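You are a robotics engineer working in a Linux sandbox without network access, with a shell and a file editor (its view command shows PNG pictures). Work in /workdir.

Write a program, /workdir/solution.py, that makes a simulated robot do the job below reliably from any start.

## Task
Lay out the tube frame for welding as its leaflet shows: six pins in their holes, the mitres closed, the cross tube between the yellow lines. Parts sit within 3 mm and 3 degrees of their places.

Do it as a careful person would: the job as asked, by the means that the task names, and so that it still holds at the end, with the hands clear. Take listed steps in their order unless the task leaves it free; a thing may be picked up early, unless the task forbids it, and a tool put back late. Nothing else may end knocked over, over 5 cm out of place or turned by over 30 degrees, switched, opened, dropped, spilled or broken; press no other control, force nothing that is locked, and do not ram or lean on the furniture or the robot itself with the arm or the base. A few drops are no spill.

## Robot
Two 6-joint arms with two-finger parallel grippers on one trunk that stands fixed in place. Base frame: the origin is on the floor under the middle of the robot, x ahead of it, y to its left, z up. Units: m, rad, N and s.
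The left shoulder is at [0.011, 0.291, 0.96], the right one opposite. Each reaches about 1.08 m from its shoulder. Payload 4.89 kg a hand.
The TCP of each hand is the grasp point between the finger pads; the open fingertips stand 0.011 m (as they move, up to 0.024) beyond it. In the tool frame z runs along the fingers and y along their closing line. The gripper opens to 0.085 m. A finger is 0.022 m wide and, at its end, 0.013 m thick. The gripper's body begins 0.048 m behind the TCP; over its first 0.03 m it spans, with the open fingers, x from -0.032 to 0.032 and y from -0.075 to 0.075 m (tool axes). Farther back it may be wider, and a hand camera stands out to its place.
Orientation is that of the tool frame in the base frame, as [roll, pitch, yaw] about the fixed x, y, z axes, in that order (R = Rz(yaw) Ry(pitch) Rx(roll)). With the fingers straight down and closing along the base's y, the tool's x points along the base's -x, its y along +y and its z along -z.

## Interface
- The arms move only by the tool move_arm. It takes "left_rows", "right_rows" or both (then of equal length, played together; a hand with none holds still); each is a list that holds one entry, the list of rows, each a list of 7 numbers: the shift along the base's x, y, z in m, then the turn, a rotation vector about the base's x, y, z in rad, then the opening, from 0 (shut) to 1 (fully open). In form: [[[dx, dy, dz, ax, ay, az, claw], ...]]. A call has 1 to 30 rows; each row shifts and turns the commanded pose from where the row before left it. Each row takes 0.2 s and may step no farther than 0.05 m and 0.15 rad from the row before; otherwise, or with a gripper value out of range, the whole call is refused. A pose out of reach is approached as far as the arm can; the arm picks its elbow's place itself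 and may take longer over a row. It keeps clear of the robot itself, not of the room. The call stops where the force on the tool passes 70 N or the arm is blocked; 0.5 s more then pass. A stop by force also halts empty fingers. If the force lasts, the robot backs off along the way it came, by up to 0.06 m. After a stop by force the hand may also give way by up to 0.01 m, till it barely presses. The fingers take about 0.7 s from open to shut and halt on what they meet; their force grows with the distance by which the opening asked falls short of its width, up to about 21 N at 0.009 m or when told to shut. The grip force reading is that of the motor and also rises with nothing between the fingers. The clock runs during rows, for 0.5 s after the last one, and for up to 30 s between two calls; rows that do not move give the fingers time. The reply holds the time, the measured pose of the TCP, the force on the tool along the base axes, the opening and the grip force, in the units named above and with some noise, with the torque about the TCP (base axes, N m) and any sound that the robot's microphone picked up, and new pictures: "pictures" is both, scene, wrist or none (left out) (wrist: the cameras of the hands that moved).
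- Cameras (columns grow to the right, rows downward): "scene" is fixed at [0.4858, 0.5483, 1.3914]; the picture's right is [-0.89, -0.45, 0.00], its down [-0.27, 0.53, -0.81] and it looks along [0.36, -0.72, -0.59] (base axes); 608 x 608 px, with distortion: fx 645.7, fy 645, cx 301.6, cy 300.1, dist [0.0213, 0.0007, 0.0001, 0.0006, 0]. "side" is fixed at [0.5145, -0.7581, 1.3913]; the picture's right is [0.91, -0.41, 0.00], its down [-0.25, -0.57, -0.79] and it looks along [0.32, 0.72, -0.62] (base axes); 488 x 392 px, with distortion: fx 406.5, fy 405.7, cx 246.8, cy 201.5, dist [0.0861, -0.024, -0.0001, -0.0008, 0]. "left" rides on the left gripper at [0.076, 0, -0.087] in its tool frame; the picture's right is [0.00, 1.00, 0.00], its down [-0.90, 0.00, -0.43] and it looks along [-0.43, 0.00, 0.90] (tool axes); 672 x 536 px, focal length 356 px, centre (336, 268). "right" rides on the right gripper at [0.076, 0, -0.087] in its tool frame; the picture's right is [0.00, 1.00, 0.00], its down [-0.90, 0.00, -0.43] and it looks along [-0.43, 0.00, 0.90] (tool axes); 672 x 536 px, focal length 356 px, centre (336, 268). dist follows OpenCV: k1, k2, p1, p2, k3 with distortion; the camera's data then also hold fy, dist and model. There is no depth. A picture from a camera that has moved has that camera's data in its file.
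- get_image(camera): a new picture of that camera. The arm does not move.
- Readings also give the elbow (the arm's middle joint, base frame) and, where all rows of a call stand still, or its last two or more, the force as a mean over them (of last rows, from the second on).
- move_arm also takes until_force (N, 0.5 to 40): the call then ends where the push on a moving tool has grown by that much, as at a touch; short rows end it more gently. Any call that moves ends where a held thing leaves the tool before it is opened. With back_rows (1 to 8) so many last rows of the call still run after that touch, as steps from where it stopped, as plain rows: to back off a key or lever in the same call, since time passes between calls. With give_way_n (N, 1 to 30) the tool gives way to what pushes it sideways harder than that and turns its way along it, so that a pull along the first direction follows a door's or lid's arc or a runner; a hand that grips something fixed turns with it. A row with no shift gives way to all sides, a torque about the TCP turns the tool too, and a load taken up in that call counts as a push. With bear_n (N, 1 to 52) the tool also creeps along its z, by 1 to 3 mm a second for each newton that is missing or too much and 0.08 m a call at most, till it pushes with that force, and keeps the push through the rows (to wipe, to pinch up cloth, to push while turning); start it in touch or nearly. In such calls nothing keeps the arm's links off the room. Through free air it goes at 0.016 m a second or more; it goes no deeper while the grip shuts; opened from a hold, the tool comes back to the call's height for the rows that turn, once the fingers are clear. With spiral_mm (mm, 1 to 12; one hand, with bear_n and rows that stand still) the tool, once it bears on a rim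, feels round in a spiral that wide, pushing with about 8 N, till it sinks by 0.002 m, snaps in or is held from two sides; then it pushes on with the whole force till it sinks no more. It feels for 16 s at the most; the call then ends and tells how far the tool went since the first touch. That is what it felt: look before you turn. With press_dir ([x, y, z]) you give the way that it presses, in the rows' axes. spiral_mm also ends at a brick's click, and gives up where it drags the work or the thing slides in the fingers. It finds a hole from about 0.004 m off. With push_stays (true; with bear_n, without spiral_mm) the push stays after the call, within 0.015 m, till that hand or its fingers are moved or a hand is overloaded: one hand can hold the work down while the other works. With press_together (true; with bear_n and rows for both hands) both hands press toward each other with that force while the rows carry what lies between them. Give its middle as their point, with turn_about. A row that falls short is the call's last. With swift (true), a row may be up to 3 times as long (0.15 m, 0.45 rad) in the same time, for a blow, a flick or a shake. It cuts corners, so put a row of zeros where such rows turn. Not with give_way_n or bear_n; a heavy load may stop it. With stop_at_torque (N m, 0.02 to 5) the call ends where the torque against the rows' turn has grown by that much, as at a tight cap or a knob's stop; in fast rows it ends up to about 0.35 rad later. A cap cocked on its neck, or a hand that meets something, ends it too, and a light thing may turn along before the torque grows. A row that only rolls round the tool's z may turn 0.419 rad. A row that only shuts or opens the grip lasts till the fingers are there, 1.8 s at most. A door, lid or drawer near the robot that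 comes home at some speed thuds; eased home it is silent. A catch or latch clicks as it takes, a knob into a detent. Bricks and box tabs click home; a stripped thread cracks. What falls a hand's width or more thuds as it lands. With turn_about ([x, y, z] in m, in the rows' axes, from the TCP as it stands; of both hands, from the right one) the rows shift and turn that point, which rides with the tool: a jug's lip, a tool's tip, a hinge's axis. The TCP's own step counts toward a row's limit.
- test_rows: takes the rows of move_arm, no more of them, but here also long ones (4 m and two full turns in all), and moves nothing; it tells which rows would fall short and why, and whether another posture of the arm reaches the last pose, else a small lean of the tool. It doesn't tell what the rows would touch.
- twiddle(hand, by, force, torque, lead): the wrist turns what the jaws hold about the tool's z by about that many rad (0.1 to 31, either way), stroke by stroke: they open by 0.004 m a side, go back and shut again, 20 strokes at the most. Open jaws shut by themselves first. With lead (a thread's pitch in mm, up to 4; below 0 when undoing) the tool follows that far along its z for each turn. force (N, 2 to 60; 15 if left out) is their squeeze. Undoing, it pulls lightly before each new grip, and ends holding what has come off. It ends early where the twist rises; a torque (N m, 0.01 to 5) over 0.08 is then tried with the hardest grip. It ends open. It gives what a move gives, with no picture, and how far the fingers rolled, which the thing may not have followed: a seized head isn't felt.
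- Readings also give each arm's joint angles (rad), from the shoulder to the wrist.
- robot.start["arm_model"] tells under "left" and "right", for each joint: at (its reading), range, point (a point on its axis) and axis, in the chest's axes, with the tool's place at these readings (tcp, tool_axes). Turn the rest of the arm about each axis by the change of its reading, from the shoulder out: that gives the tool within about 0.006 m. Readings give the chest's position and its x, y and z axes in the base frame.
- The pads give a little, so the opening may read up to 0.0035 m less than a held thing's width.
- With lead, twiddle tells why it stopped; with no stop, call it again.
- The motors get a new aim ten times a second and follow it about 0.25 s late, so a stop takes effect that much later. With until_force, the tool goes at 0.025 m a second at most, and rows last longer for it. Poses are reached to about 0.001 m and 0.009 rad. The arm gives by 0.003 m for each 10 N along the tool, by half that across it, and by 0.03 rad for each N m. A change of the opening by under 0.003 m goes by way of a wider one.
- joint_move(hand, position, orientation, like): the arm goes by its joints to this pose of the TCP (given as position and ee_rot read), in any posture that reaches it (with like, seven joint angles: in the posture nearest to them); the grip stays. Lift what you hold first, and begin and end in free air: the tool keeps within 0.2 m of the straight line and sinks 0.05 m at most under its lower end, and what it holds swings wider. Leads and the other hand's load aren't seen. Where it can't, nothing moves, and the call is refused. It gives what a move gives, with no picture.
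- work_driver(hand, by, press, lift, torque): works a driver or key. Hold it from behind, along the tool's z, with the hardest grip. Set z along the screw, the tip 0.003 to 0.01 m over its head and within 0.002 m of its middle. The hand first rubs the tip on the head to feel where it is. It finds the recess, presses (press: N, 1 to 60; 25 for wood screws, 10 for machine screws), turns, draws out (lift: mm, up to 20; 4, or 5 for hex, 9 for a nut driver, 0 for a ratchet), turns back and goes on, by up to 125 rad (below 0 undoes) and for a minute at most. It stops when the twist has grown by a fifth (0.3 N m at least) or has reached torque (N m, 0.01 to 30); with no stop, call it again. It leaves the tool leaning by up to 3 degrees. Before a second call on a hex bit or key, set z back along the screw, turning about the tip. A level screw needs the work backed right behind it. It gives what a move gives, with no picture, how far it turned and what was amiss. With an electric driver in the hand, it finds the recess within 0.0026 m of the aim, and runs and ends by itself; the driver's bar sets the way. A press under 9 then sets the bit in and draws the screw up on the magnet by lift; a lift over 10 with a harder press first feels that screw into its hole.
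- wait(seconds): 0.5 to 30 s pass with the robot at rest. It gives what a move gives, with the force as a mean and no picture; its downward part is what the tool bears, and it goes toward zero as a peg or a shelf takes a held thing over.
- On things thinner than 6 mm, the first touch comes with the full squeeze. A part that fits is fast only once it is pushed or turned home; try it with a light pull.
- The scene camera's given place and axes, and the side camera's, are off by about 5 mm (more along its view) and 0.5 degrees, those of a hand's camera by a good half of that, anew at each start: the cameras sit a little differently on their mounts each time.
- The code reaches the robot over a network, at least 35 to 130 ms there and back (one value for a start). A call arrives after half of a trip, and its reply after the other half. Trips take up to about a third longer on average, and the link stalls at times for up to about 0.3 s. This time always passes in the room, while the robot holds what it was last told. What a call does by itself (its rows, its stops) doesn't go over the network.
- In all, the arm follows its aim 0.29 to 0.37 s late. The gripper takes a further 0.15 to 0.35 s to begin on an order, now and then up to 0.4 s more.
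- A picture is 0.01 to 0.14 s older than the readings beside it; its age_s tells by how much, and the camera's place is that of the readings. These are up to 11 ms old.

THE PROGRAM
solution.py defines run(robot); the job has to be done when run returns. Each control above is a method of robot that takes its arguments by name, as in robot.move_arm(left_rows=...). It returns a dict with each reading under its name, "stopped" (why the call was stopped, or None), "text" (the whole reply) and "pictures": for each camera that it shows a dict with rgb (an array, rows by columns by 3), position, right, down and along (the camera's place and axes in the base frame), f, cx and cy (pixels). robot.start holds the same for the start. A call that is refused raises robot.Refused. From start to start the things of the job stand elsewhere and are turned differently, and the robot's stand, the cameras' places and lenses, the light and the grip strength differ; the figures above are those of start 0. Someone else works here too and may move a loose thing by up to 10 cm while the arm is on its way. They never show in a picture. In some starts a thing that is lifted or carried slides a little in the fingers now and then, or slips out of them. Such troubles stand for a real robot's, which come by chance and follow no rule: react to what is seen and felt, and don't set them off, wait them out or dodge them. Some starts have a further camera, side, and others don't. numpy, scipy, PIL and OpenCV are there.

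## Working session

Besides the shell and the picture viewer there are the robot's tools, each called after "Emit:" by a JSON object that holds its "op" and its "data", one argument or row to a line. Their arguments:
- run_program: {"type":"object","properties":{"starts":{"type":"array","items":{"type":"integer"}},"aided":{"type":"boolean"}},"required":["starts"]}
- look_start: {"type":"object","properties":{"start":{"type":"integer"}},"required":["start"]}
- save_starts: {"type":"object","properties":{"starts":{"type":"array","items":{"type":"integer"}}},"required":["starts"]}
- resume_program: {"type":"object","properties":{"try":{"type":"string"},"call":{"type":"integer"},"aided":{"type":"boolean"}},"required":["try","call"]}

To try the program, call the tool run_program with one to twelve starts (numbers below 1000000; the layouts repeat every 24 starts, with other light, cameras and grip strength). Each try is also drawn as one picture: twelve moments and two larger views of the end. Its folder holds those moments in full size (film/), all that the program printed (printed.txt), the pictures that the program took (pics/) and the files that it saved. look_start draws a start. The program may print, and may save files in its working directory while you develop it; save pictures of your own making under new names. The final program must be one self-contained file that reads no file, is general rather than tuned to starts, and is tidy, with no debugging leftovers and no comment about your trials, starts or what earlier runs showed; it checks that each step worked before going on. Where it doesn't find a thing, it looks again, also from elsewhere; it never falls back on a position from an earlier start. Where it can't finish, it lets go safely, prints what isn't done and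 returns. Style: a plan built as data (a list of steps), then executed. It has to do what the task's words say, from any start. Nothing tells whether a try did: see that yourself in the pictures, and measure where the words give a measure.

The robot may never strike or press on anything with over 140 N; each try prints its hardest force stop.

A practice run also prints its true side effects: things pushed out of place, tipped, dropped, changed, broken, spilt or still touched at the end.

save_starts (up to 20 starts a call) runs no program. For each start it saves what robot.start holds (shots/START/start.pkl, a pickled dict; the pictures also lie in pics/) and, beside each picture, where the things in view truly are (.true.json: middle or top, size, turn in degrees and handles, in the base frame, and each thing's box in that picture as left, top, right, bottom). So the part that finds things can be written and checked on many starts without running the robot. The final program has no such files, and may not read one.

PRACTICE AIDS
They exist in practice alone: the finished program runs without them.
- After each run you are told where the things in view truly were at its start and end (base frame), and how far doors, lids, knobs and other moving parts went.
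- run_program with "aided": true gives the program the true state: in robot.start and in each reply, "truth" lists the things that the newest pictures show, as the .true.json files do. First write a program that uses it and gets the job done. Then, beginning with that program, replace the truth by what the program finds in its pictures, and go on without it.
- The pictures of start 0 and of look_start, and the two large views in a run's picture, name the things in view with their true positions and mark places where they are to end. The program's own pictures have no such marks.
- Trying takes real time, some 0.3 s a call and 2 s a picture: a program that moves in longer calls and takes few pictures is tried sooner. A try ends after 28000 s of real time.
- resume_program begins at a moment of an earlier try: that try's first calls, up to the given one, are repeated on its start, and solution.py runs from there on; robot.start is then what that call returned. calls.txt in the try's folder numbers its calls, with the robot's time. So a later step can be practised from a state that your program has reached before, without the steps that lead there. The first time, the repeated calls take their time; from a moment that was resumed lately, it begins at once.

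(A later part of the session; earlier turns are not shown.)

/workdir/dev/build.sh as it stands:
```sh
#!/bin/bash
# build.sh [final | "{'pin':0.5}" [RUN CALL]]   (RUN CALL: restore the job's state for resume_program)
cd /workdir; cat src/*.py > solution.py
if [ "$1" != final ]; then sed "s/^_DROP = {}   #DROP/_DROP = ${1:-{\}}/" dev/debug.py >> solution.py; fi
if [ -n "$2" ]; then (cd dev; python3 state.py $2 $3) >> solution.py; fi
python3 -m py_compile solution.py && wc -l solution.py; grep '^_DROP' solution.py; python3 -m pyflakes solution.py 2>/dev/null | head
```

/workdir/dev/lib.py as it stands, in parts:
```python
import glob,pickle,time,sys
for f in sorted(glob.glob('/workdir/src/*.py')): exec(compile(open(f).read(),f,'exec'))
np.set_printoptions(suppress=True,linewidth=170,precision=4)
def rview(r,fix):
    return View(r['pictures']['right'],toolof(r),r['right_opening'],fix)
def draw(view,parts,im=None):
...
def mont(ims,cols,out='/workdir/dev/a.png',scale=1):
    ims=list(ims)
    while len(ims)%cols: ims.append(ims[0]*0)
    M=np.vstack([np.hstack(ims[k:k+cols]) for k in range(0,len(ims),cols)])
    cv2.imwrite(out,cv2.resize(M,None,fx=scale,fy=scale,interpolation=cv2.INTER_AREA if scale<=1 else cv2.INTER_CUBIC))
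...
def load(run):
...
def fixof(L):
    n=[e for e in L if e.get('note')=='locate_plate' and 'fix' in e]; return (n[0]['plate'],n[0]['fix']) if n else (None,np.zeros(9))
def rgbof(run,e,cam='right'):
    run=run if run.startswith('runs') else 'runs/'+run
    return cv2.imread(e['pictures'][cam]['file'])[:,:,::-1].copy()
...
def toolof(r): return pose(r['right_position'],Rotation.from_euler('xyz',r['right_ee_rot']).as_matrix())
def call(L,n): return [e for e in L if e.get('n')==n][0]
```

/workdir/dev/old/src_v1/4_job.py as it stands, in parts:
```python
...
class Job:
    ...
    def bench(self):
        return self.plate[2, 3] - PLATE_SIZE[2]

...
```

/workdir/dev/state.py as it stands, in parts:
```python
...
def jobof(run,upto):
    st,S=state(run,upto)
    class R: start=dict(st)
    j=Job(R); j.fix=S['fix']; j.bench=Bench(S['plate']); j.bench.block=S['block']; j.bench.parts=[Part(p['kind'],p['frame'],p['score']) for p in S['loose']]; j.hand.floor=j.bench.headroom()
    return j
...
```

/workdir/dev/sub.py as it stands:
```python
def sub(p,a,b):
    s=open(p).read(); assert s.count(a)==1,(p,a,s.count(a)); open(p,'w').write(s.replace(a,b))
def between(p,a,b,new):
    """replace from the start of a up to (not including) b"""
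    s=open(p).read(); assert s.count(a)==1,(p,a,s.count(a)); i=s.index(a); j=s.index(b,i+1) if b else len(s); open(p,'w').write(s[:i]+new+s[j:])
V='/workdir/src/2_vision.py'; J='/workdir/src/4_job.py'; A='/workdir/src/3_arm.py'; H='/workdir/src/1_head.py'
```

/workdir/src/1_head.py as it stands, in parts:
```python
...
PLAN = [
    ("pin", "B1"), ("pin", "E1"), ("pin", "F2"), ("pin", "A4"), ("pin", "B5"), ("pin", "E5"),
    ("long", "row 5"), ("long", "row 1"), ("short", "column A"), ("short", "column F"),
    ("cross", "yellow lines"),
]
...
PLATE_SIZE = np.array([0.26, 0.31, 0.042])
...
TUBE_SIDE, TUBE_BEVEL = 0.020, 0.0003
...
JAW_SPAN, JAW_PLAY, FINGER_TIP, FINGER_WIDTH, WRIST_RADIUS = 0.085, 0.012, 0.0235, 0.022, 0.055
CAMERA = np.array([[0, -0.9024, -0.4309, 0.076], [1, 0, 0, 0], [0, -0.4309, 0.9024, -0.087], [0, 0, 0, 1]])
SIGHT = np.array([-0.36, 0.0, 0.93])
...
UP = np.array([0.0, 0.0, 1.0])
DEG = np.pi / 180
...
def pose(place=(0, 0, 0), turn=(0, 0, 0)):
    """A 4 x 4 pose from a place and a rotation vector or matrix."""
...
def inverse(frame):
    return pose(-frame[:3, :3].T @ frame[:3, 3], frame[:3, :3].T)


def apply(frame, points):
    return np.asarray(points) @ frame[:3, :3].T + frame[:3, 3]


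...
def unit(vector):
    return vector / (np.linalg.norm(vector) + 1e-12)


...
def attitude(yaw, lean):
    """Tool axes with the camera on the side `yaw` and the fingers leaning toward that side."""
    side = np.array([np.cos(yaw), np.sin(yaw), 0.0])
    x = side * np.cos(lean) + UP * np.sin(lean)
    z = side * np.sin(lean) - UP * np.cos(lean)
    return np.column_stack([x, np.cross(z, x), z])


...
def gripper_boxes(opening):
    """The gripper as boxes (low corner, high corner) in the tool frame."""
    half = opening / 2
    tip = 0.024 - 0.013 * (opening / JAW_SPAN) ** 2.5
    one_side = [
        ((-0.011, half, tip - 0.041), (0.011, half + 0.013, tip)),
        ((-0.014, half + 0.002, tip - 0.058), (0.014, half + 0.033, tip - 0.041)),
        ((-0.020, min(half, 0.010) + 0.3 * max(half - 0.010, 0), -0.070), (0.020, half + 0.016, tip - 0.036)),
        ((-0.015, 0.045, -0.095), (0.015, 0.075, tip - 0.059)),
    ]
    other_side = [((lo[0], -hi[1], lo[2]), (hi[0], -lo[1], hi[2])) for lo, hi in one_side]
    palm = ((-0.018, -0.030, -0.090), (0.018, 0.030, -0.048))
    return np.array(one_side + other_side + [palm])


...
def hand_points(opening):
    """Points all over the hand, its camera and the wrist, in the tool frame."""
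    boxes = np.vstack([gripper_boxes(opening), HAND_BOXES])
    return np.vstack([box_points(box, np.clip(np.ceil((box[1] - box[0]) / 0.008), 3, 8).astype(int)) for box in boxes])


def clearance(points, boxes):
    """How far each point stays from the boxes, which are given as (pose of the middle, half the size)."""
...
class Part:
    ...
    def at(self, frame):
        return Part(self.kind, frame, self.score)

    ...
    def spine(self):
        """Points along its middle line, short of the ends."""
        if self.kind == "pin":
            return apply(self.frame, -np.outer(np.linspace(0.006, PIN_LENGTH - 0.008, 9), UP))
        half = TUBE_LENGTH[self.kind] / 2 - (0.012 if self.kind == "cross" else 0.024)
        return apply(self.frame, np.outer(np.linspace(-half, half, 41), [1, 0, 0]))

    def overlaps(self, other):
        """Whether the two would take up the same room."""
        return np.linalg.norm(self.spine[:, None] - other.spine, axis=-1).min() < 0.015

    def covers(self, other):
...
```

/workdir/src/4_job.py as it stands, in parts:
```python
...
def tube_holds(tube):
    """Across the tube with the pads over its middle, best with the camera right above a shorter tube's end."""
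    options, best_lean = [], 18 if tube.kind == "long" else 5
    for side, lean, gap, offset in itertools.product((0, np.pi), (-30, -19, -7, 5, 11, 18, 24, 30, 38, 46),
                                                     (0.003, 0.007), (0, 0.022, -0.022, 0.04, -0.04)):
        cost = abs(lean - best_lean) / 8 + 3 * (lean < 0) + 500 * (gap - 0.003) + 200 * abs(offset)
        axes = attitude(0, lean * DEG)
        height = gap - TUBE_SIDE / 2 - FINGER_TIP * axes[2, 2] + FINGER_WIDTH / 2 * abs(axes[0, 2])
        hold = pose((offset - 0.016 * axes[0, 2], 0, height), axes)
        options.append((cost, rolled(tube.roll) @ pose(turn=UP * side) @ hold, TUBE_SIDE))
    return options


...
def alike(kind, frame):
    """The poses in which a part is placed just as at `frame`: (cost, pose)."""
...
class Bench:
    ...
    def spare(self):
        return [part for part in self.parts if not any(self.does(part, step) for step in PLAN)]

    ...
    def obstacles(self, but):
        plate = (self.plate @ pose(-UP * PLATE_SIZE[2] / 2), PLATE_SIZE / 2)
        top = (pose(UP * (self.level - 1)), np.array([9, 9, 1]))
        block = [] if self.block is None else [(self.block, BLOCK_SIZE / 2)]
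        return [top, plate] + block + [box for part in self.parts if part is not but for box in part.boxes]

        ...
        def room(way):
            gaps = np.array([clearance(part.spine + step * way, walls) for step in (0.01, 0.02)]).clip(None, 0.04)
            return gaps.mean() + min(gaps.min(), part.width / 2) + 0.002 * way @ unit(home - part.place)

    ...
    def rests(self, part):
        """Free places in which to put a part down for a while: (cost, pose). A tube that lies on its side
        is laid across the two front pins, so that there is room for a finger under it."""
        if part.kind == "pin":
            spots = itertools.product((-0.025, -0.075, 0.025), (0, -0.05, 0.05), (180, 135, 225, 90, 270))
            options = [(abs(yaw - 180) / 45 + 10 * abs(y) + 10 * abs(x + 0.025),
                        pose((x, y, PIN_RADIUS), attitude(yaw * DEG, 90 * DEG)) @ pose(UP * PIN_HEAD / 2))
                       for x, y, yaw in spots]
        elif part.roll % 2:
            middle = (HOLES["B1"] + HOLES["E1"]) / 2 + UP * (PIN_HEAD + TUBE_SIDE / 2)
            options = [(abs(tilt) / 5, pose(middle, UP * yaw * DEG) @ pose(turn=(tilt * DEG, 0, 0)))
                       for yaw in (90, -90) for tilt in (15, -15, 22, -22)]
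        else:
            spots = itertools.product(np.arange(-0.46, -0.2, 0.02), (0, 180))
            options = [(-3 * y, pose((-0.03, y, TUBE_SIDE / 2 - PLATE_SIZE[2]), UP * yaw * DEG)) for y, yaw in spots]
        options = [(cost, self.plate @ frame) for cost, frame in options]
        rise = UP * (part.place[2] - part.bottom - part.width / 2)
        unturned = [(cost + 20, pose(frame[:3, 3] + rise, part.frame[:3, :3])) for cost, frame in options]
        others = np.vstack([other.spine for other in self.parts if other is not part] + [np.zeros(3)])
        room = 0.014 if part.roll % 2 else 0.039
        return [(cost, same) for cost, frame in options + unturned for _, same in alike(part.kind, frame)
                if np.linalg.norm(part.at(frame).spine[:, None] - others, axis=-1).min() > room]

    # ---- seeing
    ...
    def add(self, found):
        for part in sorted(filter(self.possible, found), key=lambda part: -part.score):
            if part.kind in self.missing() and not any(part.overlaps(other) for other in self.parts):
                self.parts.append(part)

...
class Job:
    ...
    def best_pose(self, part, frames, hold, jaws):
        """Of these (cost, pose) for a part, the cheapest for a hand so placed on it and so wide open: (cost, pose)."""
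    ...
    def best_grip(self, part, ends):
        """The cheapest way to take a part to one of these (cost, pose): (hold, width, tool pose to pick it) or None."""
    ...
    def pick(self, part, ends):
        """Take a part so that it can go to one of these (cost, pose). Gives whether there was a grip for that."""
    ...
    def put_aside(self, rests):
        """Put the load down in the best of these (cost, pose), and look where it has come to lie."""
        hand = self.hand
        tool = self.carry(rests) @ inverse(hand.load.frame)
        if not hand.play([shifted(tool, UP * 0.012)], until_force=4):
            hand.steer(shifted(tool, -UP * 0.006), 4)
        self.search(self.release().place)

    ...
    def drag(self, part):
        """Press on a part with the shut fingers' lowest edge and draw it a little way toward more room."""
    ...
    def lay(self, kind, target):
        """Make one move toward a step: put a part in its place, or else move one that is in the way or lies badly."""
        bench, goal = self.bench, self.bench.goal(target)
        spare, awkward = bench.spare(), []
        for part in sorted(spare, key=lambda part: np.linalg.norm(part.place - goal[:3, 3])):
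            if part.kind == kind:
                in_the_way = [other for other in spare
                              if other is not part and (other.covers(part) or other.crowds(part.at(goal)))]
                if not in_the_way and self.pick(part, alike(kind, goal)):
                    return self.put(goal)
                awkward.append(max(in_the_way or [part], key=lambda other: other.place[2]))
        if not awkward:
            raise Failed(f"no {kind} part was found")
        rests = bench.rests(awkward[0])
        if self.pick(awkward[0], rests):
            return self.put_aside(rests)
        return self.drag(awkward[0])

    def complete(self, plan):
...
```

```bash
cd /workdir/dev; python3 log.py 024_start52 252 277 | grep -v look/ | cut -c1-170; python3 log.py 024_start44 132 159 | grep -v look/| cut -c1-170; python3 - <<'EOF'
from lib import *
ims=[]
for run,n in (('024_start47',223),('024_start52',253),('024_start44',133)):
    st,L=load(run); e=call(L,n)
    if not e.get('pictures'): e=call(L,n-1)
    im=rgbof(run,e)[:,:,::-1].copy(); cv2.putText(im,f'{run} {e["n"]}',(5,20),0,0.7,(0,0,255),2); ims.append(im)
mont(ims,3,scale=0.75)
EOF
```

```text
252 621s pick/travel [790.4 -109.4 880.5] y14 l5 F[0.1 -0.1 0.4] o31.5 PIC
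252   # refit  -> short[789.3 -110.7 750.3]h13.7/t90.0(0.89) 
253 625s lay/pick [792.0 -107.9 802.1] y13 l5 F[0.1 -0.2 0.0] o31.5 PIC
253   # refit  -> short[789.6 -110.9 750.3]h13.7/t90.0(0.84) 
254 627s lay/pick [789.6 -110.0 775.6] y14 l5 F[0.1 0.0 -0.1] o31.5
255 629s pick/steer [790.3 -111.0 772.0] y13 l5 F[-0.2 -0.3 0.7] o31.5
256 630s pick/steer [791.0 -111.4 771.9] y14 l5 F[-2.1 -0.9 6.8] o32.6
256   # pick  -> Failed('the fingers met something on their way down') 
256   # lay short column F -> Failed('the fingers met something on their way down') 
257 631s complete/let_go [791.6 -111.0 798.1] y14 l5 F[0.1 -0.3 0.6] o31.6
258 633s let_go/travel [790.3 -112.0 879.0] y14 l5 F[-0.3 -0.1 0.2] o31.6
261   # update 4s n=11 gone: long[863.0 84.9 792.3]h90.1/t0.0(0.89) new: long[863.2 82.9 792.3]h89.7/t0.0(0.75) short[789.6 -110.8 750.3]h13.7/t90.0(0.85)
261   # pick  -> None 
262 656s pick/travel [791.5 -109.6 878.9] y14 l5 F[0.2 -0.3 0.0] o31.8 PIC
262   # refit  -> short[789.6 -111.0 750.3]h13.7/t90.0(0.90) 
263 660s lay/pick [789.3 -111.7 801.5] y13 l5 F[0.2 -0.1 -0.1] o31.8 PIC
263   # refit  -> short[789.6 -110.8 750.3]h13.8/t90.0(0.86) 
264 663s lay/pick [789.4 -109.5 776.9] y14 l5 F[0.1 0.2 0.1] o31.8
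265 664s pick/steer [791.3 -110.0 772.4] y14 l5 F[0.3 0.1 0.4] o32.3
266 665s pick/steer [790.5 -110.1 771.7] y14 l5 F[-2.8 -1.9 8.2] o32.3 STOP touch
266   # pick  -> Failed('the fingers met something on their way down') 
266   # lay short column F -> Failed('the fingers met something on their way down') 
267 667s complete/let_go [791.6 -109.8 801.7] y14 l5 F[0.1 -0.3 0.4] o31.8
268 669s let_go/travel [789.8 -109.2 876.5] y14 l5 F[-0.4 -0.2 0.1] o31.8
271   # update 4s n=11 gone:  new: short[789.5 -110.8 750.3]h-166.3/t90.0(0.85)
271   # pick  -> None 
272 694s pick/travel [790.8 -110.2 880.6] y13 l5 F[0.0 0.1 0.3] o32.5 PIC
272   # refit  -> short[789.5 -110.8 750.3]h-166.3/t90.0(0.89) 
273 698s lay/pick [789.7 -109.5 800.5] y13 l5 F[-0.1 0.1 0.1] o32.5 PIC
273   # refit  -> short[789.2 -110.8 750.3]h-166.3/t90.0(0.83) 
274 700s lay/pick [791.7 -110.9 775.2] y14 l5 F[0.2 0.0 0.0] o32.5
275 702s pick/steer [790.8 -110.5 772.2] y13 l5 F[0.2 0.1 0.2] o32.5
276 703s pick/steer [791.4 -110.6 771.3] y14 l5 F[-0.5 -1.1 5.2] o32.7
277 705s pick/set_jaws [791.0 -107.4 774.7] y14 l5 F[-1.5 6.0 10.6] o20.3 PIC <short [-2 -1 -25] y14 t92>
132 366s pick/travel [893.6 -106.9 877.2] y26 l-20 F[0.1 0.2 -0.1] o28.5 PIC
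132   # refit  -> pin[942.6 -88.5 753.2]h25.3/t90.0(0.93) 
133 370s lay/pick [892.8 -106.6 805.3] y25 l-20 F[0.1 -0.1 0.1] o28.5 PIC
133   # refit  -> pin[942.6 -88.0 753.2]h25.0/t90.0(0.93) 
134 373s lay/pick [894.8 -108.1 777.7] y25 l-20 F[0.6 0.0 0.9] o28.5
135 374s pick/steer [895.1 -108.5 777.3] y25 l-20 F[1.5 0.8 6.4] o29.5
136 375s pick/steer [894.7 -108.5 776.9] y25 l-20 F[4.9 0.8 15.0] o28.8 STOP touch
136   # pick  -> Failed('the fingers met something on their way down') 
136   # lay pin B5 -> Failed('the fingers met something on their way down') 
137 376s complete/let_go [894.4 -107.9 806.3] y25 l-20 F[-0.0 0.1 0.2] o28.4
138 378s let_go/travel [892.0 -107.5 879.1] y25 l-20 F[-0.2 -0.1 0.3] o28.4
141   # update 5s n=11 gone:  new: pin[942.8 -87.7 753.2]h25.7/t90.0(0.94)
141   # pick  -> None 
141   # pick  -> None 
142 403s pick/travel [895.0 -109.3 880.8] y26 l-20 F[0.2 0.2 -0.0] o27.6 PIC
142   # refit  -> pin[941.7 -87.6 753.2]h26.8/t90.0(0.93) 
143 408s lay/pick [894.0 -108.7 803.9] y27 l-20 F[-0.1 0.3 -0.1] o27.6 PIC
143   # refit  -> pin[943.2 -87.8 753.2]h25.5/t90.0(0.93) 
144 410s lay/pick [895.3 -110.6 778.1] y26 l-20 F[0.0 0.0 0.2] o27.6
145 411s pick/steer [895.5 -111.0 775.2] y26 l-20 F[0.3 -0.3 1.8] o27.6
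146 413s pick/steer [895.4 -111.3 774.9] y25 l-20 F[1.2 -1.5 9.5] o28.0 STOP touch
146   # pick  -> Failed('the fingers met something on their way down') 
146   # lay pin B5 -> Failed('the fingers met something on their way down') 
147 414s complete/let_go [894.9 -110.1 805.4] y25 l-20 F[-0.3 0.2 0.4] o27.6
148 416s let_go/travel [895.3 -110.9 878.5] y25 l-20 F[-0.1 0.0 -0.0] o27.6
151   # update 5s n=11 gone:  new: pin[942.7 -87.6 753.2]h26.0/t90.0(0.93)
151   # pick  -> None 
151   # pick  -> None 
152 439s pick/travel [895.9 -112.0 880.1] y26 l-20 F[0.3 0.2 0.0] o27.6 PIC
152   # refit  -> pin[942.0 -87.2 753.2]h26.9/t90.0(0.94) 
153 444s lay/pick [896.8 -114.2 805.2] y27 l-20 F[-0.0 0.1 -0.0] o27.6 PIC
153   # refit  -> pin[942.3 -87.9 753.2]h25.8/t90.0(0.93) 
154 446s lay/pick [894.6 -111.9 777.9] y26 l-20 F[-0.0 0.1 -0.0] o27.6
155 448s pick/steer [894.2 -110.7 773.7] y26 l-20 F[0.0 -0.2 -0.1] o27.6
156 449s pick/steer [895.4 -111.0 771.9] y26 l-20 F[-0.5 -0.7 4.2] o28.3
157 451s pick/set_jaws [895.3 -111.1 770.5] y26 l-20 F[-0.1 0.6 3.6] o15.5 PIC <pin [24 12 -17] y115 t89>
158 453s pick/steer [895.7 -112.0 780.7] y26 l-20 F[-0.2 -0.1 -1.6] o15.5
159 454s pick/steer [896.0 -110.9 795.0] y26 l-20 F[0.2 0.3 -1.5] o15.5
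159   # pick  -> pin[-43.2 -0.0 34.4]h-180.0/t69.7(0.93) 
```

View /workdir/dev/a.png

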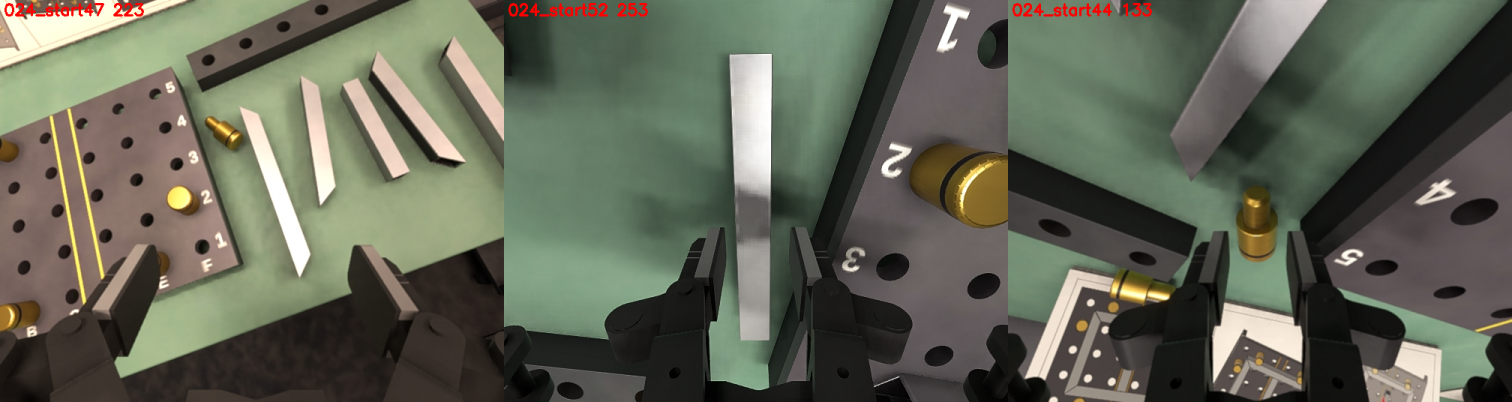

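```bash
cd /workdir/dev; python3 - <<'EOF'
from state import *
for run,ns in (('024_start52',(256,266,276)),('024_start44',(135,136,146,156)),('022_start25',(212,213,214)),('024_start53',(310,311,312))):
    st,L=load(run)
    for n in ns:
        e=call(L,n); T=toolof(e); F=np.array(e.get('right_mean force',e['right_wrist_force'])); M=np.array(e['right_ft_torque'])
        if np.linalg.norm(F)<3: continue
        r=np.cross(F,M)/(F@F); f=T[:3,:3].T@unit(F); r=T[:3,:3].T@r
        j=jobof(run,n); pts=hand_points(round(e['right_opening'],3)); B=j.bench.obstacles(None)
        g=[clearance(apply(T,pts),[b]) for b in B[:3]]
        print(run,n,'F',F,'M',M,'line',(r*1000).round(),f.round(2),'gaps',[(round(x.min()*1000,1),(pts[x.argmin()]*1000).round().tolist()) for x in g])
EOF
```

```text
024_start52 256 F [-2.12 -0.87  6.81] M [0.3  0.05 0.1 ] line [-2. 44. -3.] [ 0.39 -0.04 -0.92] gaps [(np.float64(7.8), [-11.0, -30.0, 23.0]), (np.float64(4.9), [-20.0, 32.0, -13.0]), (np.float64(95.1), [-20.0, -32.0, -13.0])]
024_start52 266 F [-2.81 -1.88  8.23] M [ 0.05 -0.02 -0.01] line [-3.  4. -2.] [ 0.44 -0.12 -0.89] gaps [(np.float64(7.3), [-11.0, -29.0, 23.0]), (np.float64(4.2), [-20.0, 32.0, -13.0]), (np.float64(95.7), [-20.0, -32.0, -13.0])]
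024_start52 276 F [-0.49 -1.09  5.15] M [0.27 0.04 0.01] line [ -4.  50. -10.] [ 0.22 -0.17 -0.96] gaps [(np.float64(7.1), [-11.0, -30.0, 23.0]), (np.float64(4.1), [-20.0, 32.0, -13.0]), (np.float64(94.6), [-20.0, -32.0, -13.0])]
024_start44 135 F [1.47 0.79 6.36] M [ 0.27  0.18 -0.09] line [ 5. 50. -7.] [-0.57 -0.06 -0.82] gaps [(np.float64(9.6), [11.0, 28.0, 23.0]), (np.float64(4.7), [14.0, 48.0, -18.0]), (np.float64(30.3), [-11.0, -28.0, 23.0])]
024_start44 136 F [ 4.92  0.81 15.02] M [0.07 0.05 0.04] line [ 1.  4. -1.] [-0.61 -0.15 -0.78] gaps [(np.float64(9.5), [11.0, 28.0, 23.0]), (np.float64(4.7), [14.0, 48.0, -18.0]), (np.float64(30.8), [-11.0, -28.0, 23.0])]
024_start44 146 F [ 1.19 -1.5   9.48] M [0.04 0.06 0.  ] line [ 3.  6. -3.] [-0.38 -0.21 -0.9 ] gaps [(np.float64(8.7), [11.0, 27.0, 23.0]), (np.float64(7.8), [5.0, 47.0, -18.0]), (np.float64(30.4), [-11.0, -27.0, 23.0])]
024_start44 156 F [-0.48 -0.66  4.2 ] M [ 0.16  0.1  -0.01] line [ 4. 43. -3.] [-0.18 -0.05 -0.98] gaps [(np.float64(5.1), [11.0, -27.0, 23.0]), (np.float64(7.7), [5.0, 47.0, -18.0]), (np.float64(30.8), [-11.0, -27.0, 23.0])]
022_start25 214 F [-2.95 -0.49  8.08] M [ 0.01 -0.06  0.  ] line [-1.  7. -2.] [-0.58 -0.33 -0.74] gaps [(np.float64(7.1), [11.0, -32.0, 22.0]), (np.float64(2.8), [98.0, 13.0, -83.0]), (np.float64(1.3), [11.0, 32.0, 6.0])]
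```

```bash
cd /workdir/dev; cat > t_knuckle.py <<'EOF'
from lib import *
R=[]
for r in sorted(glob.glob('/workdir/runs/0[12]*')):
    run=r.split('/')[-1]
    try: st,L=load(run); plate,fix=fixof(L)
    except Exception: continue
    if plate is None: continue
    for e in L:
        if 'right_position' not in e or not any(w.startswith('pick') for w in e['where']) or e.get('load') is not None: continue
        T=toolof(e)
        if T[2,3]>0.785 or e['right_opening']<0.01: continue
        half=e['right_opening']/2; F=np.array(e.get('right_mean force',e['right_wrist_force']))
        # knuckle probe: points at lateral half+d, x=0, z=-10; height over the plate's top where they are over the plate
        for s in (-1,1):
            pts=apply(inverse(plate)@T,[(0,s*(half+d),-0.010) for d in np.arange(0.016,0.045,0.001)])
            over=(np.abs(pts[:,:2])<PLATE_SIZE[:2]/2).all(1)
            if over.any() and pts[over,2].min()<0.004: R.append((run,e['n'],round(half*2e3),16+int(over.argmax()),round(pts[over][0,2]*1e3,1),round(np.degrees(np.arcsin(T[2,0]))),round(F[2],1)))
for r in sorted(R,key=lambda r:r[3]): print(*r)
EOF
python3 t_knuckle.py | awk '$4<40' | head -80
```

```text
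015_start9 130 32 19 0.5 24 0.6
016_start9 99 33 19 0.5 24 1.8
018_start105 110 32 19 0.6 24 -0.1
016_start9 98 32 20 3.9 24 -0.0
015_start9 131 20 24 3.5 24 4.5
016_start9 100 20 24 3.8 24 6.0
018_start105 111 20 24 3.9 24 5.7
020_start28 206 32 24 0.5 18 1.0
024_start52 265 32 25 -0.2 5 0.4
024_start52 266 32 25 -0.2 5 8.2
024_start52 254 32 26 3.0 5 -0.1
024_start52 274 32 26 2.8 5 0.0
024_start52 275 32 26 -0.2 5 0.2
024_start52 276 33 26 -0.7 5 5.2
022_start41 192 32 27 0.3 18 1.8
024_start52 255 32 27 -0.1 5 0.7
024_start52 256 33 27 -0.2 5 6.8
020_start28 207 20 29 3.5 18 5.7
022_start41 191 32 29 4.0 18 -0.2
024_start44 134 28 29 1.5 -20 0.9
024_start44 135 30 29 1.2 -20 6.4
024_start52 277 20 29 3.0 5 10.6
024_start44 136 29 30 1.2 -20 15.0
020_start26 213 32 32 0.3 18 0.4
022_start41 193 20 32 3.6 18 5.2
014_start8 273 33 33 0.2 18 1.0
024_start44 144 28 33 4.2 -20 0.2
010_start7 76 32 34 0.5 24 0.4
013_start7 116 32 34 0.5 18 0.2
018_start104 177 32 34 0.8 18 0.7
024_start44 145 28 34 1.4 -20 1.8
024_start44 146 28 34 1.4 -20 9.5
024_start44 155 28 34 2.3 -20 -0.1
024_start44 156 28 34 1.0 -20 4.2
024_start54 288 32 34 0.4 18 0.0
010_start7 81 32 35 0.8 24 0.0
018_start103 114 32 35 -0.2 17 6.0
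019_start117 127 32 35 0.7 24 0.0
010_start8 135 33 36 0.0 24 0.6
013_start7 117 32 36 -0.5 18 7.7
018_start103 113 32 36 0.7 18 -0.1
018_start111 116 32 36 -0.5 24 6.7
019_start117 126 32 36 3.8 24 -0.1
011_start3 208 32 37 2.7 38 -0.3
018_start111 115 32 37 3.0 24 -0.3
019_start121 112 32 37 -0.8 24 3.5
020_start25 222 32 37 3.9 24 -0.1
020_start25 223 32 37 -0.3 24 -0.1
020_start26 214 20 37 2.3 18 3.1
022_start31 183 32 37 -1.8 18 4.2
011_start3 209 32 38 -2.2 38 -0.3
019_start117 128 32 38 -2.2 24 3.4
019_start121 111 32 38 1.6 24 -0.4
020_start31 169 32 38 0.6 18 -0.2
020_start31 170 32 38 -3.2 18 0.7
022_start25 274 32 38 1.2 18 0.0
022_start31 181 32 38 4.0 18 0.1
022_start31 182 32 38 1.0 18 -0.1
024_start45 189 32 38 -0.2 30 -0.2
024_start45 190 32 38 -3.7 30 2.4
010_start1 86 32 39 -6.2 24 0.1
011_start3 210 32 39 -5.4 38 -0.1
013_start3 115 32 39 2.7 38 0.0
013_start3 117 32 39 -6.9 38 -0.0
014_start8 274 20 39 1.1 18 2.4
018_start109 108 32 39 0.6 24 0.1
018_start109 109 32 39 -4.1 24 -0.1
020_start25 224 32 39 -4.0 24 0.1
020_start27 201 32 39 1.4 38 0.1
020_start27 203 32 39 -6.1 38 0.1
020_start28 381 32 39 -3.7 18 0.4
022_start25 275 32 39 -4.5 18 0.0
022_start27 225 32 39 -6.3 38 -0.1
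022_start42 62 38 39 -4.7 -35 0.2
```

```bash
cd /workdir/dev; cat > e.py <<'EOF'
from sub import *
sub(H,'''        ((-0.020, min(half, 0.010)''','''        ((-0.003, half + 0.020, tip - 0.041), (0.003, half + 0.037, tip - 0.033)),
        ((-0.020, min(half, 0.010)''')
sub(J,'(0.003, 0.007), (0, 0.022','(0.003, 0.007, 0.010), (0, 0.022')
sub(H,'''    def overlaps(self, other):
        """Whether the two would take up the same room."""
        return np.linalg.norm(self.spine[:, None] - other.spine, axis=-1).min() < 0.015
''','''    def distance(self, other):
        """How near their middle lines come to each other."""
        return np.linalg.norm(self.spine[:, None] - other.spine, axis=-1).min()
''')
sub(J,'not any(part.overlaps(other) for other in self.parts)','all(part.distance(other) > 0.015 for other in self.parts)')
sub(J,'''            options = [(-3 * y, pose((-0.03, y, TUBE_SIDE / 2 - PLATE_SIZE[2]), UP * yaw * DEG)) for y, yaw in spots]
''','''            options = [(-3 * y, pose((-0.03, y, TUBE_SIDE / 2 - PLATE_SIZE[2]), UP * yaw * DEG)) for y, yaw in spots]
            options += [(4, pose(UP * TUBE_SIDE / 2, UP * yaw * DEG)) for yaw in (90, -90)]
''')
sub(J,'''        others = np.vstack([other.spine for other in self.parts if other is not part] + [np.zeros(3)])
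''','')
sub(J,'''        room = 0.014 if part.roll % 2 else 0.039
        return [(cost, same) for cost, frame in options + unturned for _, same in alike(part.kind, frame)
                if np.linalg.norm(part.at(frame).spine[:, None] - others, axis=-1).min() > room]
''','''        room = 0.014 if part.roll % 2 else FINGER_ROOM
        free = [(cost, frame) for cost, frame in options + unturned
                if all(other is part or other.distance(part.at(frame)) > room for other in self.parts)]
        return [(cost, same) for cost, frame in free for _, same in alike(part.kind, frame)]
''')
sub(H,'''CAMERA = np.array(''','''FINGER_ROOM = 0.039  # between the middle lines of two parts
CAMERA = np.array(''')
sub(J,'''        rests = bench.rests(awkward[0])
        if self.pick(awkward[0], rests):
            return self.put_aside(rests)
        return self.drag(awkward[0])
''','''        beside = [other for other in spare if other.kind != "pin" and 0 < other.distance(awkward[0]) < FINGER_ROOM]
        for part in awkward[:1] + beside:
            rests = bench.rests(part)
            if self.pick(part, rests):
                return self.put_aside(rests)
        return self.drag(awkward[0])
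''')
EOF
python3 e.py; awk 'length>120{print FILENAME": "FNR}' ../src/*.py; ./build.sh; cat t_first.py t_stuck.py
```

```text
1533 solution.py
_DROP = {}
from lib import *
for run in sys.argv[1:]:
    st,L=load(run); plate,fix=fixof(L); b=Bench(plate); t0=time.time()
    vs=[lview(run,call(L,n),fix) for n in (10,11,12)]
    b.update(vs,apply(plate,(0,-0.35,0)))
    print(run,round(time.time()-t0),[(p.kind,p.level,np.round(p.place*1000,1).tolist()) for p in b.parts if p.kind=='pin'],len(b.parts),b.block is not None)
from state import *
rng=np.random.default_rng(int(sys.argv[1]) if len(sys.argv)>1 else 0)
res=[]; t0=time.time()
for run in ('014_start9','014_start10','014_start5','014_start8','013_start3','013_start7'):
    j=jobof(run,22); b=j.bench; base=list(b.parts)
    j.hand.tool=pose((0.75,0,0.9),attitude(0,0.5))
    n=0
    while n<int(sys.argv[2]):
        k=rng.integers(0,6); pins=[p for p in base if p.kind=='pin']
        parts=[p for p in base if p.kind!='pin']+pins[k+1:]+[Part('pin',b.goal(t)) for _,t in PLAN[:k]]
        a,c=pins[k].place,b.goal(PLAN[k][1])[:3,3]; xy=(a+(c-a)*rng.random())[:2]+rng.normal(0,0.05,2)
        loc=apply(inverse(b.plate),np.r_[xy,0]); on=(np.abs(loc[:2])<PLATE_SIZE[:2]/2).all()
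        pin=Part('pin',pose(np.r_[xy,(b.plate[2,3] if on else b.level)+0.013],attitude(rng.uniform(0,7),90*DEG))@pose(UP*0.02))
        b.parts=parts+[pin]; boxes=b.obstacles(pin)[(2 if on else 1):]
        gap=lambda p:clearance(np.vstack([p.corners,p.spine]),boxes).min()
        if gap(pin)<0: continue
        way=np.cross(UP,pin.frame[:3,2])*rng.choice([-1,1]); hit=False
        if not on:
            for s in range(50):
                q=pin.at(shifted(pin.frame,way*0.001))
                if gap(q)<0: hit=True; break
                pin=q
        b.parts=parts+[pin]; n+=1
        g=j.best_grip(pin,alike('pin',b.goal(PLAN[k][1]))); how='direct'
        if g is None:
            g=j.best_grip(pin,b.rests(pin)); how='none' if g is None else f'aside{g[1]*1000:.0f}'
        res.append((how,hit))
        if how=='none': print(run,k,pin.place,round(np.degrees(heading(pin.frame[:3,2]))),'plate y',round(b.plate[1,3],3),'block',b.block[:2,3],round(np.degrees(heading(b.block[:3,0]))),'gap',round(gap(pin),3),flush=True)
import collections; print(sorted(collections.Counter(res).items()),time.time()-t0)
```

```bash
cd /workdir/dev; sed -i "s#glob.glob('/workdir/src/\*.py')#glob.glob(__import__('os').environ.get('SRC','/workdir/src')+'/*.py')#" lib.py; cat > t_plan.py <<'EOF'
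from state import *
from multiprocessing import Pool
def one(run):
    st,L=load(run); n=0
    for e in L:
        n=e.get('n',n)
        if e.get('note')=='update' and len(e['loose'])==11: break
    j=jobof(run,n); b=j.bench; out=[]
    j.hand.tool=pose((0.75,0,0.9),attitude(0,0.5))
    for kind,target in PLAN:
        goal=b.goal(target); way=None
        for k,part in enumerate(sorted([p for p in b.spare() if p.kind==kind],key=lambda p:np.linalg.norm(p.place-goal[:3,3]))):
            way=j.best_grip(part,alike(kind,goal))
            if way: break
        if way is None: out.append(f'{kind}:NONE')
        else:
            T=way[2]; out.append(f"{kind[0]}{k}:{np.degrees(np.arcsin(T[2,0])):.0f}/{T[2,3]*1000:.0f}")
            j.hand.tool=j.best_pose(part,alike(kind,goal),way[0],way[1]+JAW_PLAY)[1]@way[0]
        b.parts.remove(part); b.parts.append(part.at(goal))
    return run+' '+' '.join(out)
if __name__=='__main__':
    print('\n'.join(Pool(2).map(one,[r.split('/')[-1] for r in sorted(glob.glob('/workdir/runs/01[89]_*'))],1)))
EOF
time python3 t_plan.py > /tmp/new.txt; SRC=/workdir/dev/old/src_ctx6 python3 t_plan.py > /tmp/old.txt; diff /tmp/old.txt /tmp/new.txt; head -3 /tmp/new.txt
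```

```text
4,6c4,6
< 018_start103 p0:35/796 p0:35/796 p0:35/796 p0:35/796 p0:35/796 p0:35/796 l0:18/769 l0:18/769 s0:11/768 s0:5/767 c0:5/767
< 018_start104 p0:35/796 p0:35/796 p0:35/796 p0:35/796 p0:35/796 p0:35/796 l0:24/769 l0:18/768 s0:18/772 s0:5/767 c0:5/767
< 018_start105 p0:35/796 p0:35/796 p0:35/796 p0:35/796 p0:35/796 p0:35/796 l0:24/773 l0:18/769 s0:18/769 s0:5/767 c0:5/767
---
> 018_start103 p0:35/796 p0:35/796 p0:35/796 p0:35/796 p0:35/796 p0:35/796 l0:18/776 l0:18/769 s0:11/768 s0:5/767 c0:5/767
> 018_start104 p0:35/796 p0:35/796 p0:35/796 p0:35/796 p0:35/796 p0:35/796 l0:24/769 l0:18/768 s0:18/775 s0:5/767 c0:5/767
> 018_start105 p0:35/796 p0:35/796 p0:35/796 p0:35/796 p0:35/796 p0:35/796 l0:24/776 l0:18/769 s0:18/769 s0:5/767 c0:5/767
12c12
< 018_start111 p0:35/796 p0:35/796 p0:35/796 p0:35/796 p0:35/796 p0:35/796 l0:24/769 l0:18/769 s0:18/769 s0:5/768 c0:5/768
---
> 018_start111 p0:35/796 p0:35/796 p0:35/796 p0:35/796 p0:35/796 p0:35/796 l0:18/776 l0:18/769 s0:18/769 s0:5/768 c0:5/768
18c18
< 019_start117 p0:35/796 p0:35/796 p0:35/796 p0:35/796 p0:35/796 p0:35/796 l0:24/769 l0:18/769 s0:18/769 s0:5/767 c0:5/767
---
> 019_start117 p0:35/796 p0:35/796 p0:35/796 p0:35/796 p0:35/796 p0:35/796 l0:24/776 l0:18/769 s0:18/769 s0:5/767 c0:5/767
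22c22
< 019_start121 p0:35/796 p0:35/796 p0:35/796 p0:35/796 p0:35/796 p0:35/796 l0:24/769 l0:18/769 s0:5/767 s0:5/767 c0:5/767
---
> 019_start121 p0:35/796 p0:35/796 p0:35/796 p0:35/796 p0:35/796 p0:35/796 l0:18/769 l0:18/769 s0:5/767 s0:5/767 c0:5/767
018_start100 p0:35/796 p0:35/796 p0:35/796 p0:35/796 p0:35/796 p0:35/796 l0:24/769 l0:18/769 s0:18/769 s0:5/767 c0:5/767
018_start101 p0:35/796 p0:35/796 p0:35/796 p0:35/796 p0:35/796 p0:46/798 l0:24/769 l0:18/769 s0:18/769 s0:5/768 c0:5/768
018_start102 p0:35/797 p0:35/797 p0:35/797 p0:35/797 p0:35/797 p0:35/797 l0:24/770 l0:18/770 s0:18/770 s0:5/768 c0:5/768
real	0m57.074s
user	1m46.981s
sys	0m0.167s
```

```bash
cd /workdir/dev; python3 log.py 024_start47 110 120 | cut -c1-140; ./build.sh "{}" 024_start47 116
```

```text
110 319s put/travel [884.7 59.7 880.4] y170 l35 F[-0.3 -0.1 -1.7] o25.6
111 322s put/seat_pin [886.2 60.1 840.5] y170 l35 F[0.4 -0.1 -1.6] o25.6
112 324s seat_pin/settle [885.9 60.2 839.4] y170 l35 F[-0.0 0.2 -1.6] o25.6
113 326s put/seat_pin [884.6 59.8 811.7] y170 l35 F[-0.1 0.1 10.9] o25.6 STOP touch
114 328s release/set_jaws [884.6 59.8 811.7] y170 l35 F[0.0 -0.0 -0.1] o38.9
115 330s put/release [885.6 61.0 847.4] y170 l35 F[-0.1 -0.2 0.3] o38.9
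116 332s release/travel [883.5 60.6 879.2] y170 l35 F[-0.4 -0.2 0.2] o38.9 PIC
116   # refit  -> pin[885.6 59.5 812.0]h0.0/t0.0(1.00) 
116   # lay pin B5 -> None 
116   # pick  -> None 
116   # pick  -> None 
117 340s drag/travel [872.6 -195.4 876.1] y150 l0 F[-0.4 -0.3 -0.1] o0.0
118 344s lay/drag [870.0 -198.6 805.3] y150 l0 F[0.2 -0.2 -0.0] o0.0
119 346s drag/steer [870.3 -199.6 795.5] y150 l0 F[0.3 0.1 -0.1] o0.0
120 347s drag/steer [870.3 -198.7 789.3] y150 l0 F[-1.0 -0.7 4.1] o0.0 STOP touch
1548 solution.py
_DROP = {}
```

Emit:
{"op": "resume_program", "data": {
  "try": "024_start47",
  "call": 116,
  "aided": true
}}

```text
start 47: the program ran to its end; ended at 715 s after 188 calls; force stops 0; side effects: none; picture: runs/025_start47/film.png
truly, at the start (base frame, m): locating pin middle [0.92, -0.217, 0.77], turned -88.0 degrees; locating pin middle [0.922, -0.271, 0.77], turned -88.0 degrees; locating pin middle [0.924, -0.324, 0.77], turned -88.0 degrees; locating pin middle [0.926, -0.378, 0.77], turned -88.0 degrees; locating pin middle [0.928, -0.432, 0.77], turned -88.0 degrees; locating pin middle [0.93, -0.486, 0.77], turned -88.0 degrees; long mitred tube middle [0.731, -0.237, 0.75], turned 179.0 degrees; short mitred tube middle [0.766, -0.306, 0.75], turned 165.0 degrees; short mitred tube middle [0.756, -0.418, 0.75], turned 7.0 degrees; long mitred tube middle [0.712, -0.494, 0.75], turned -1.0 degrees; cross tube middle [0.751, -0.37, 0.75], turned 0.0 degrees; black pin block middle [0.925, -0.351, 0.753], turned -88.0 degrees
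truly, at the end (base frame, m): locating pin middle [0.686, 0.06, 0.786], turned -68.0 degrees; locating pin middle [0.886, -0.09, 0.786], turned -152.0 degrees; locating pin middle [0.686, -0.09, 0.786], turned -68.0 degrees; locating pin middle [0.736, -0.14, 0.786], turned -68.0 degrees; locating pin middle [0.836, 0.11, 0.786], turned -49.0 degrees; locating pin middle [0.886, 0.06, 0.786], turned -37.0 degrees; long mitred tube middle [0.863, -0.015, 0.792], turned 90.0 degrees; short mitred tube middle [0.786, 0.085, 0.792], turned 180.0 degrees; short mitred tube middle [0.787, -0.115, 0.792], turned 0.0 degrees; long mitred tube middle [0.709, -0.015, 0.792], turned -90.0 degrees; cross tube middle [0.787, -0.015, 0.792], turned 0.0 degrees; black pin block middle [0.924, -0.352, 0.753], turned -88.0 degrees; new roll middle [0.766, 0.305, 0.758], turned -90.0 degrees; roll board middle [0.801, 0.305, 0.75], turned -90.0 degrees; new roll middle [0.846, 0.305, 0.758], turned -90.0 degrees
The frame is laid out.
```

```bash
cd /workdir/dev; ./build.sh; cp -r ../src old/src_ctx6b
```

```text
1533 solution.py
_DROP = {}
```

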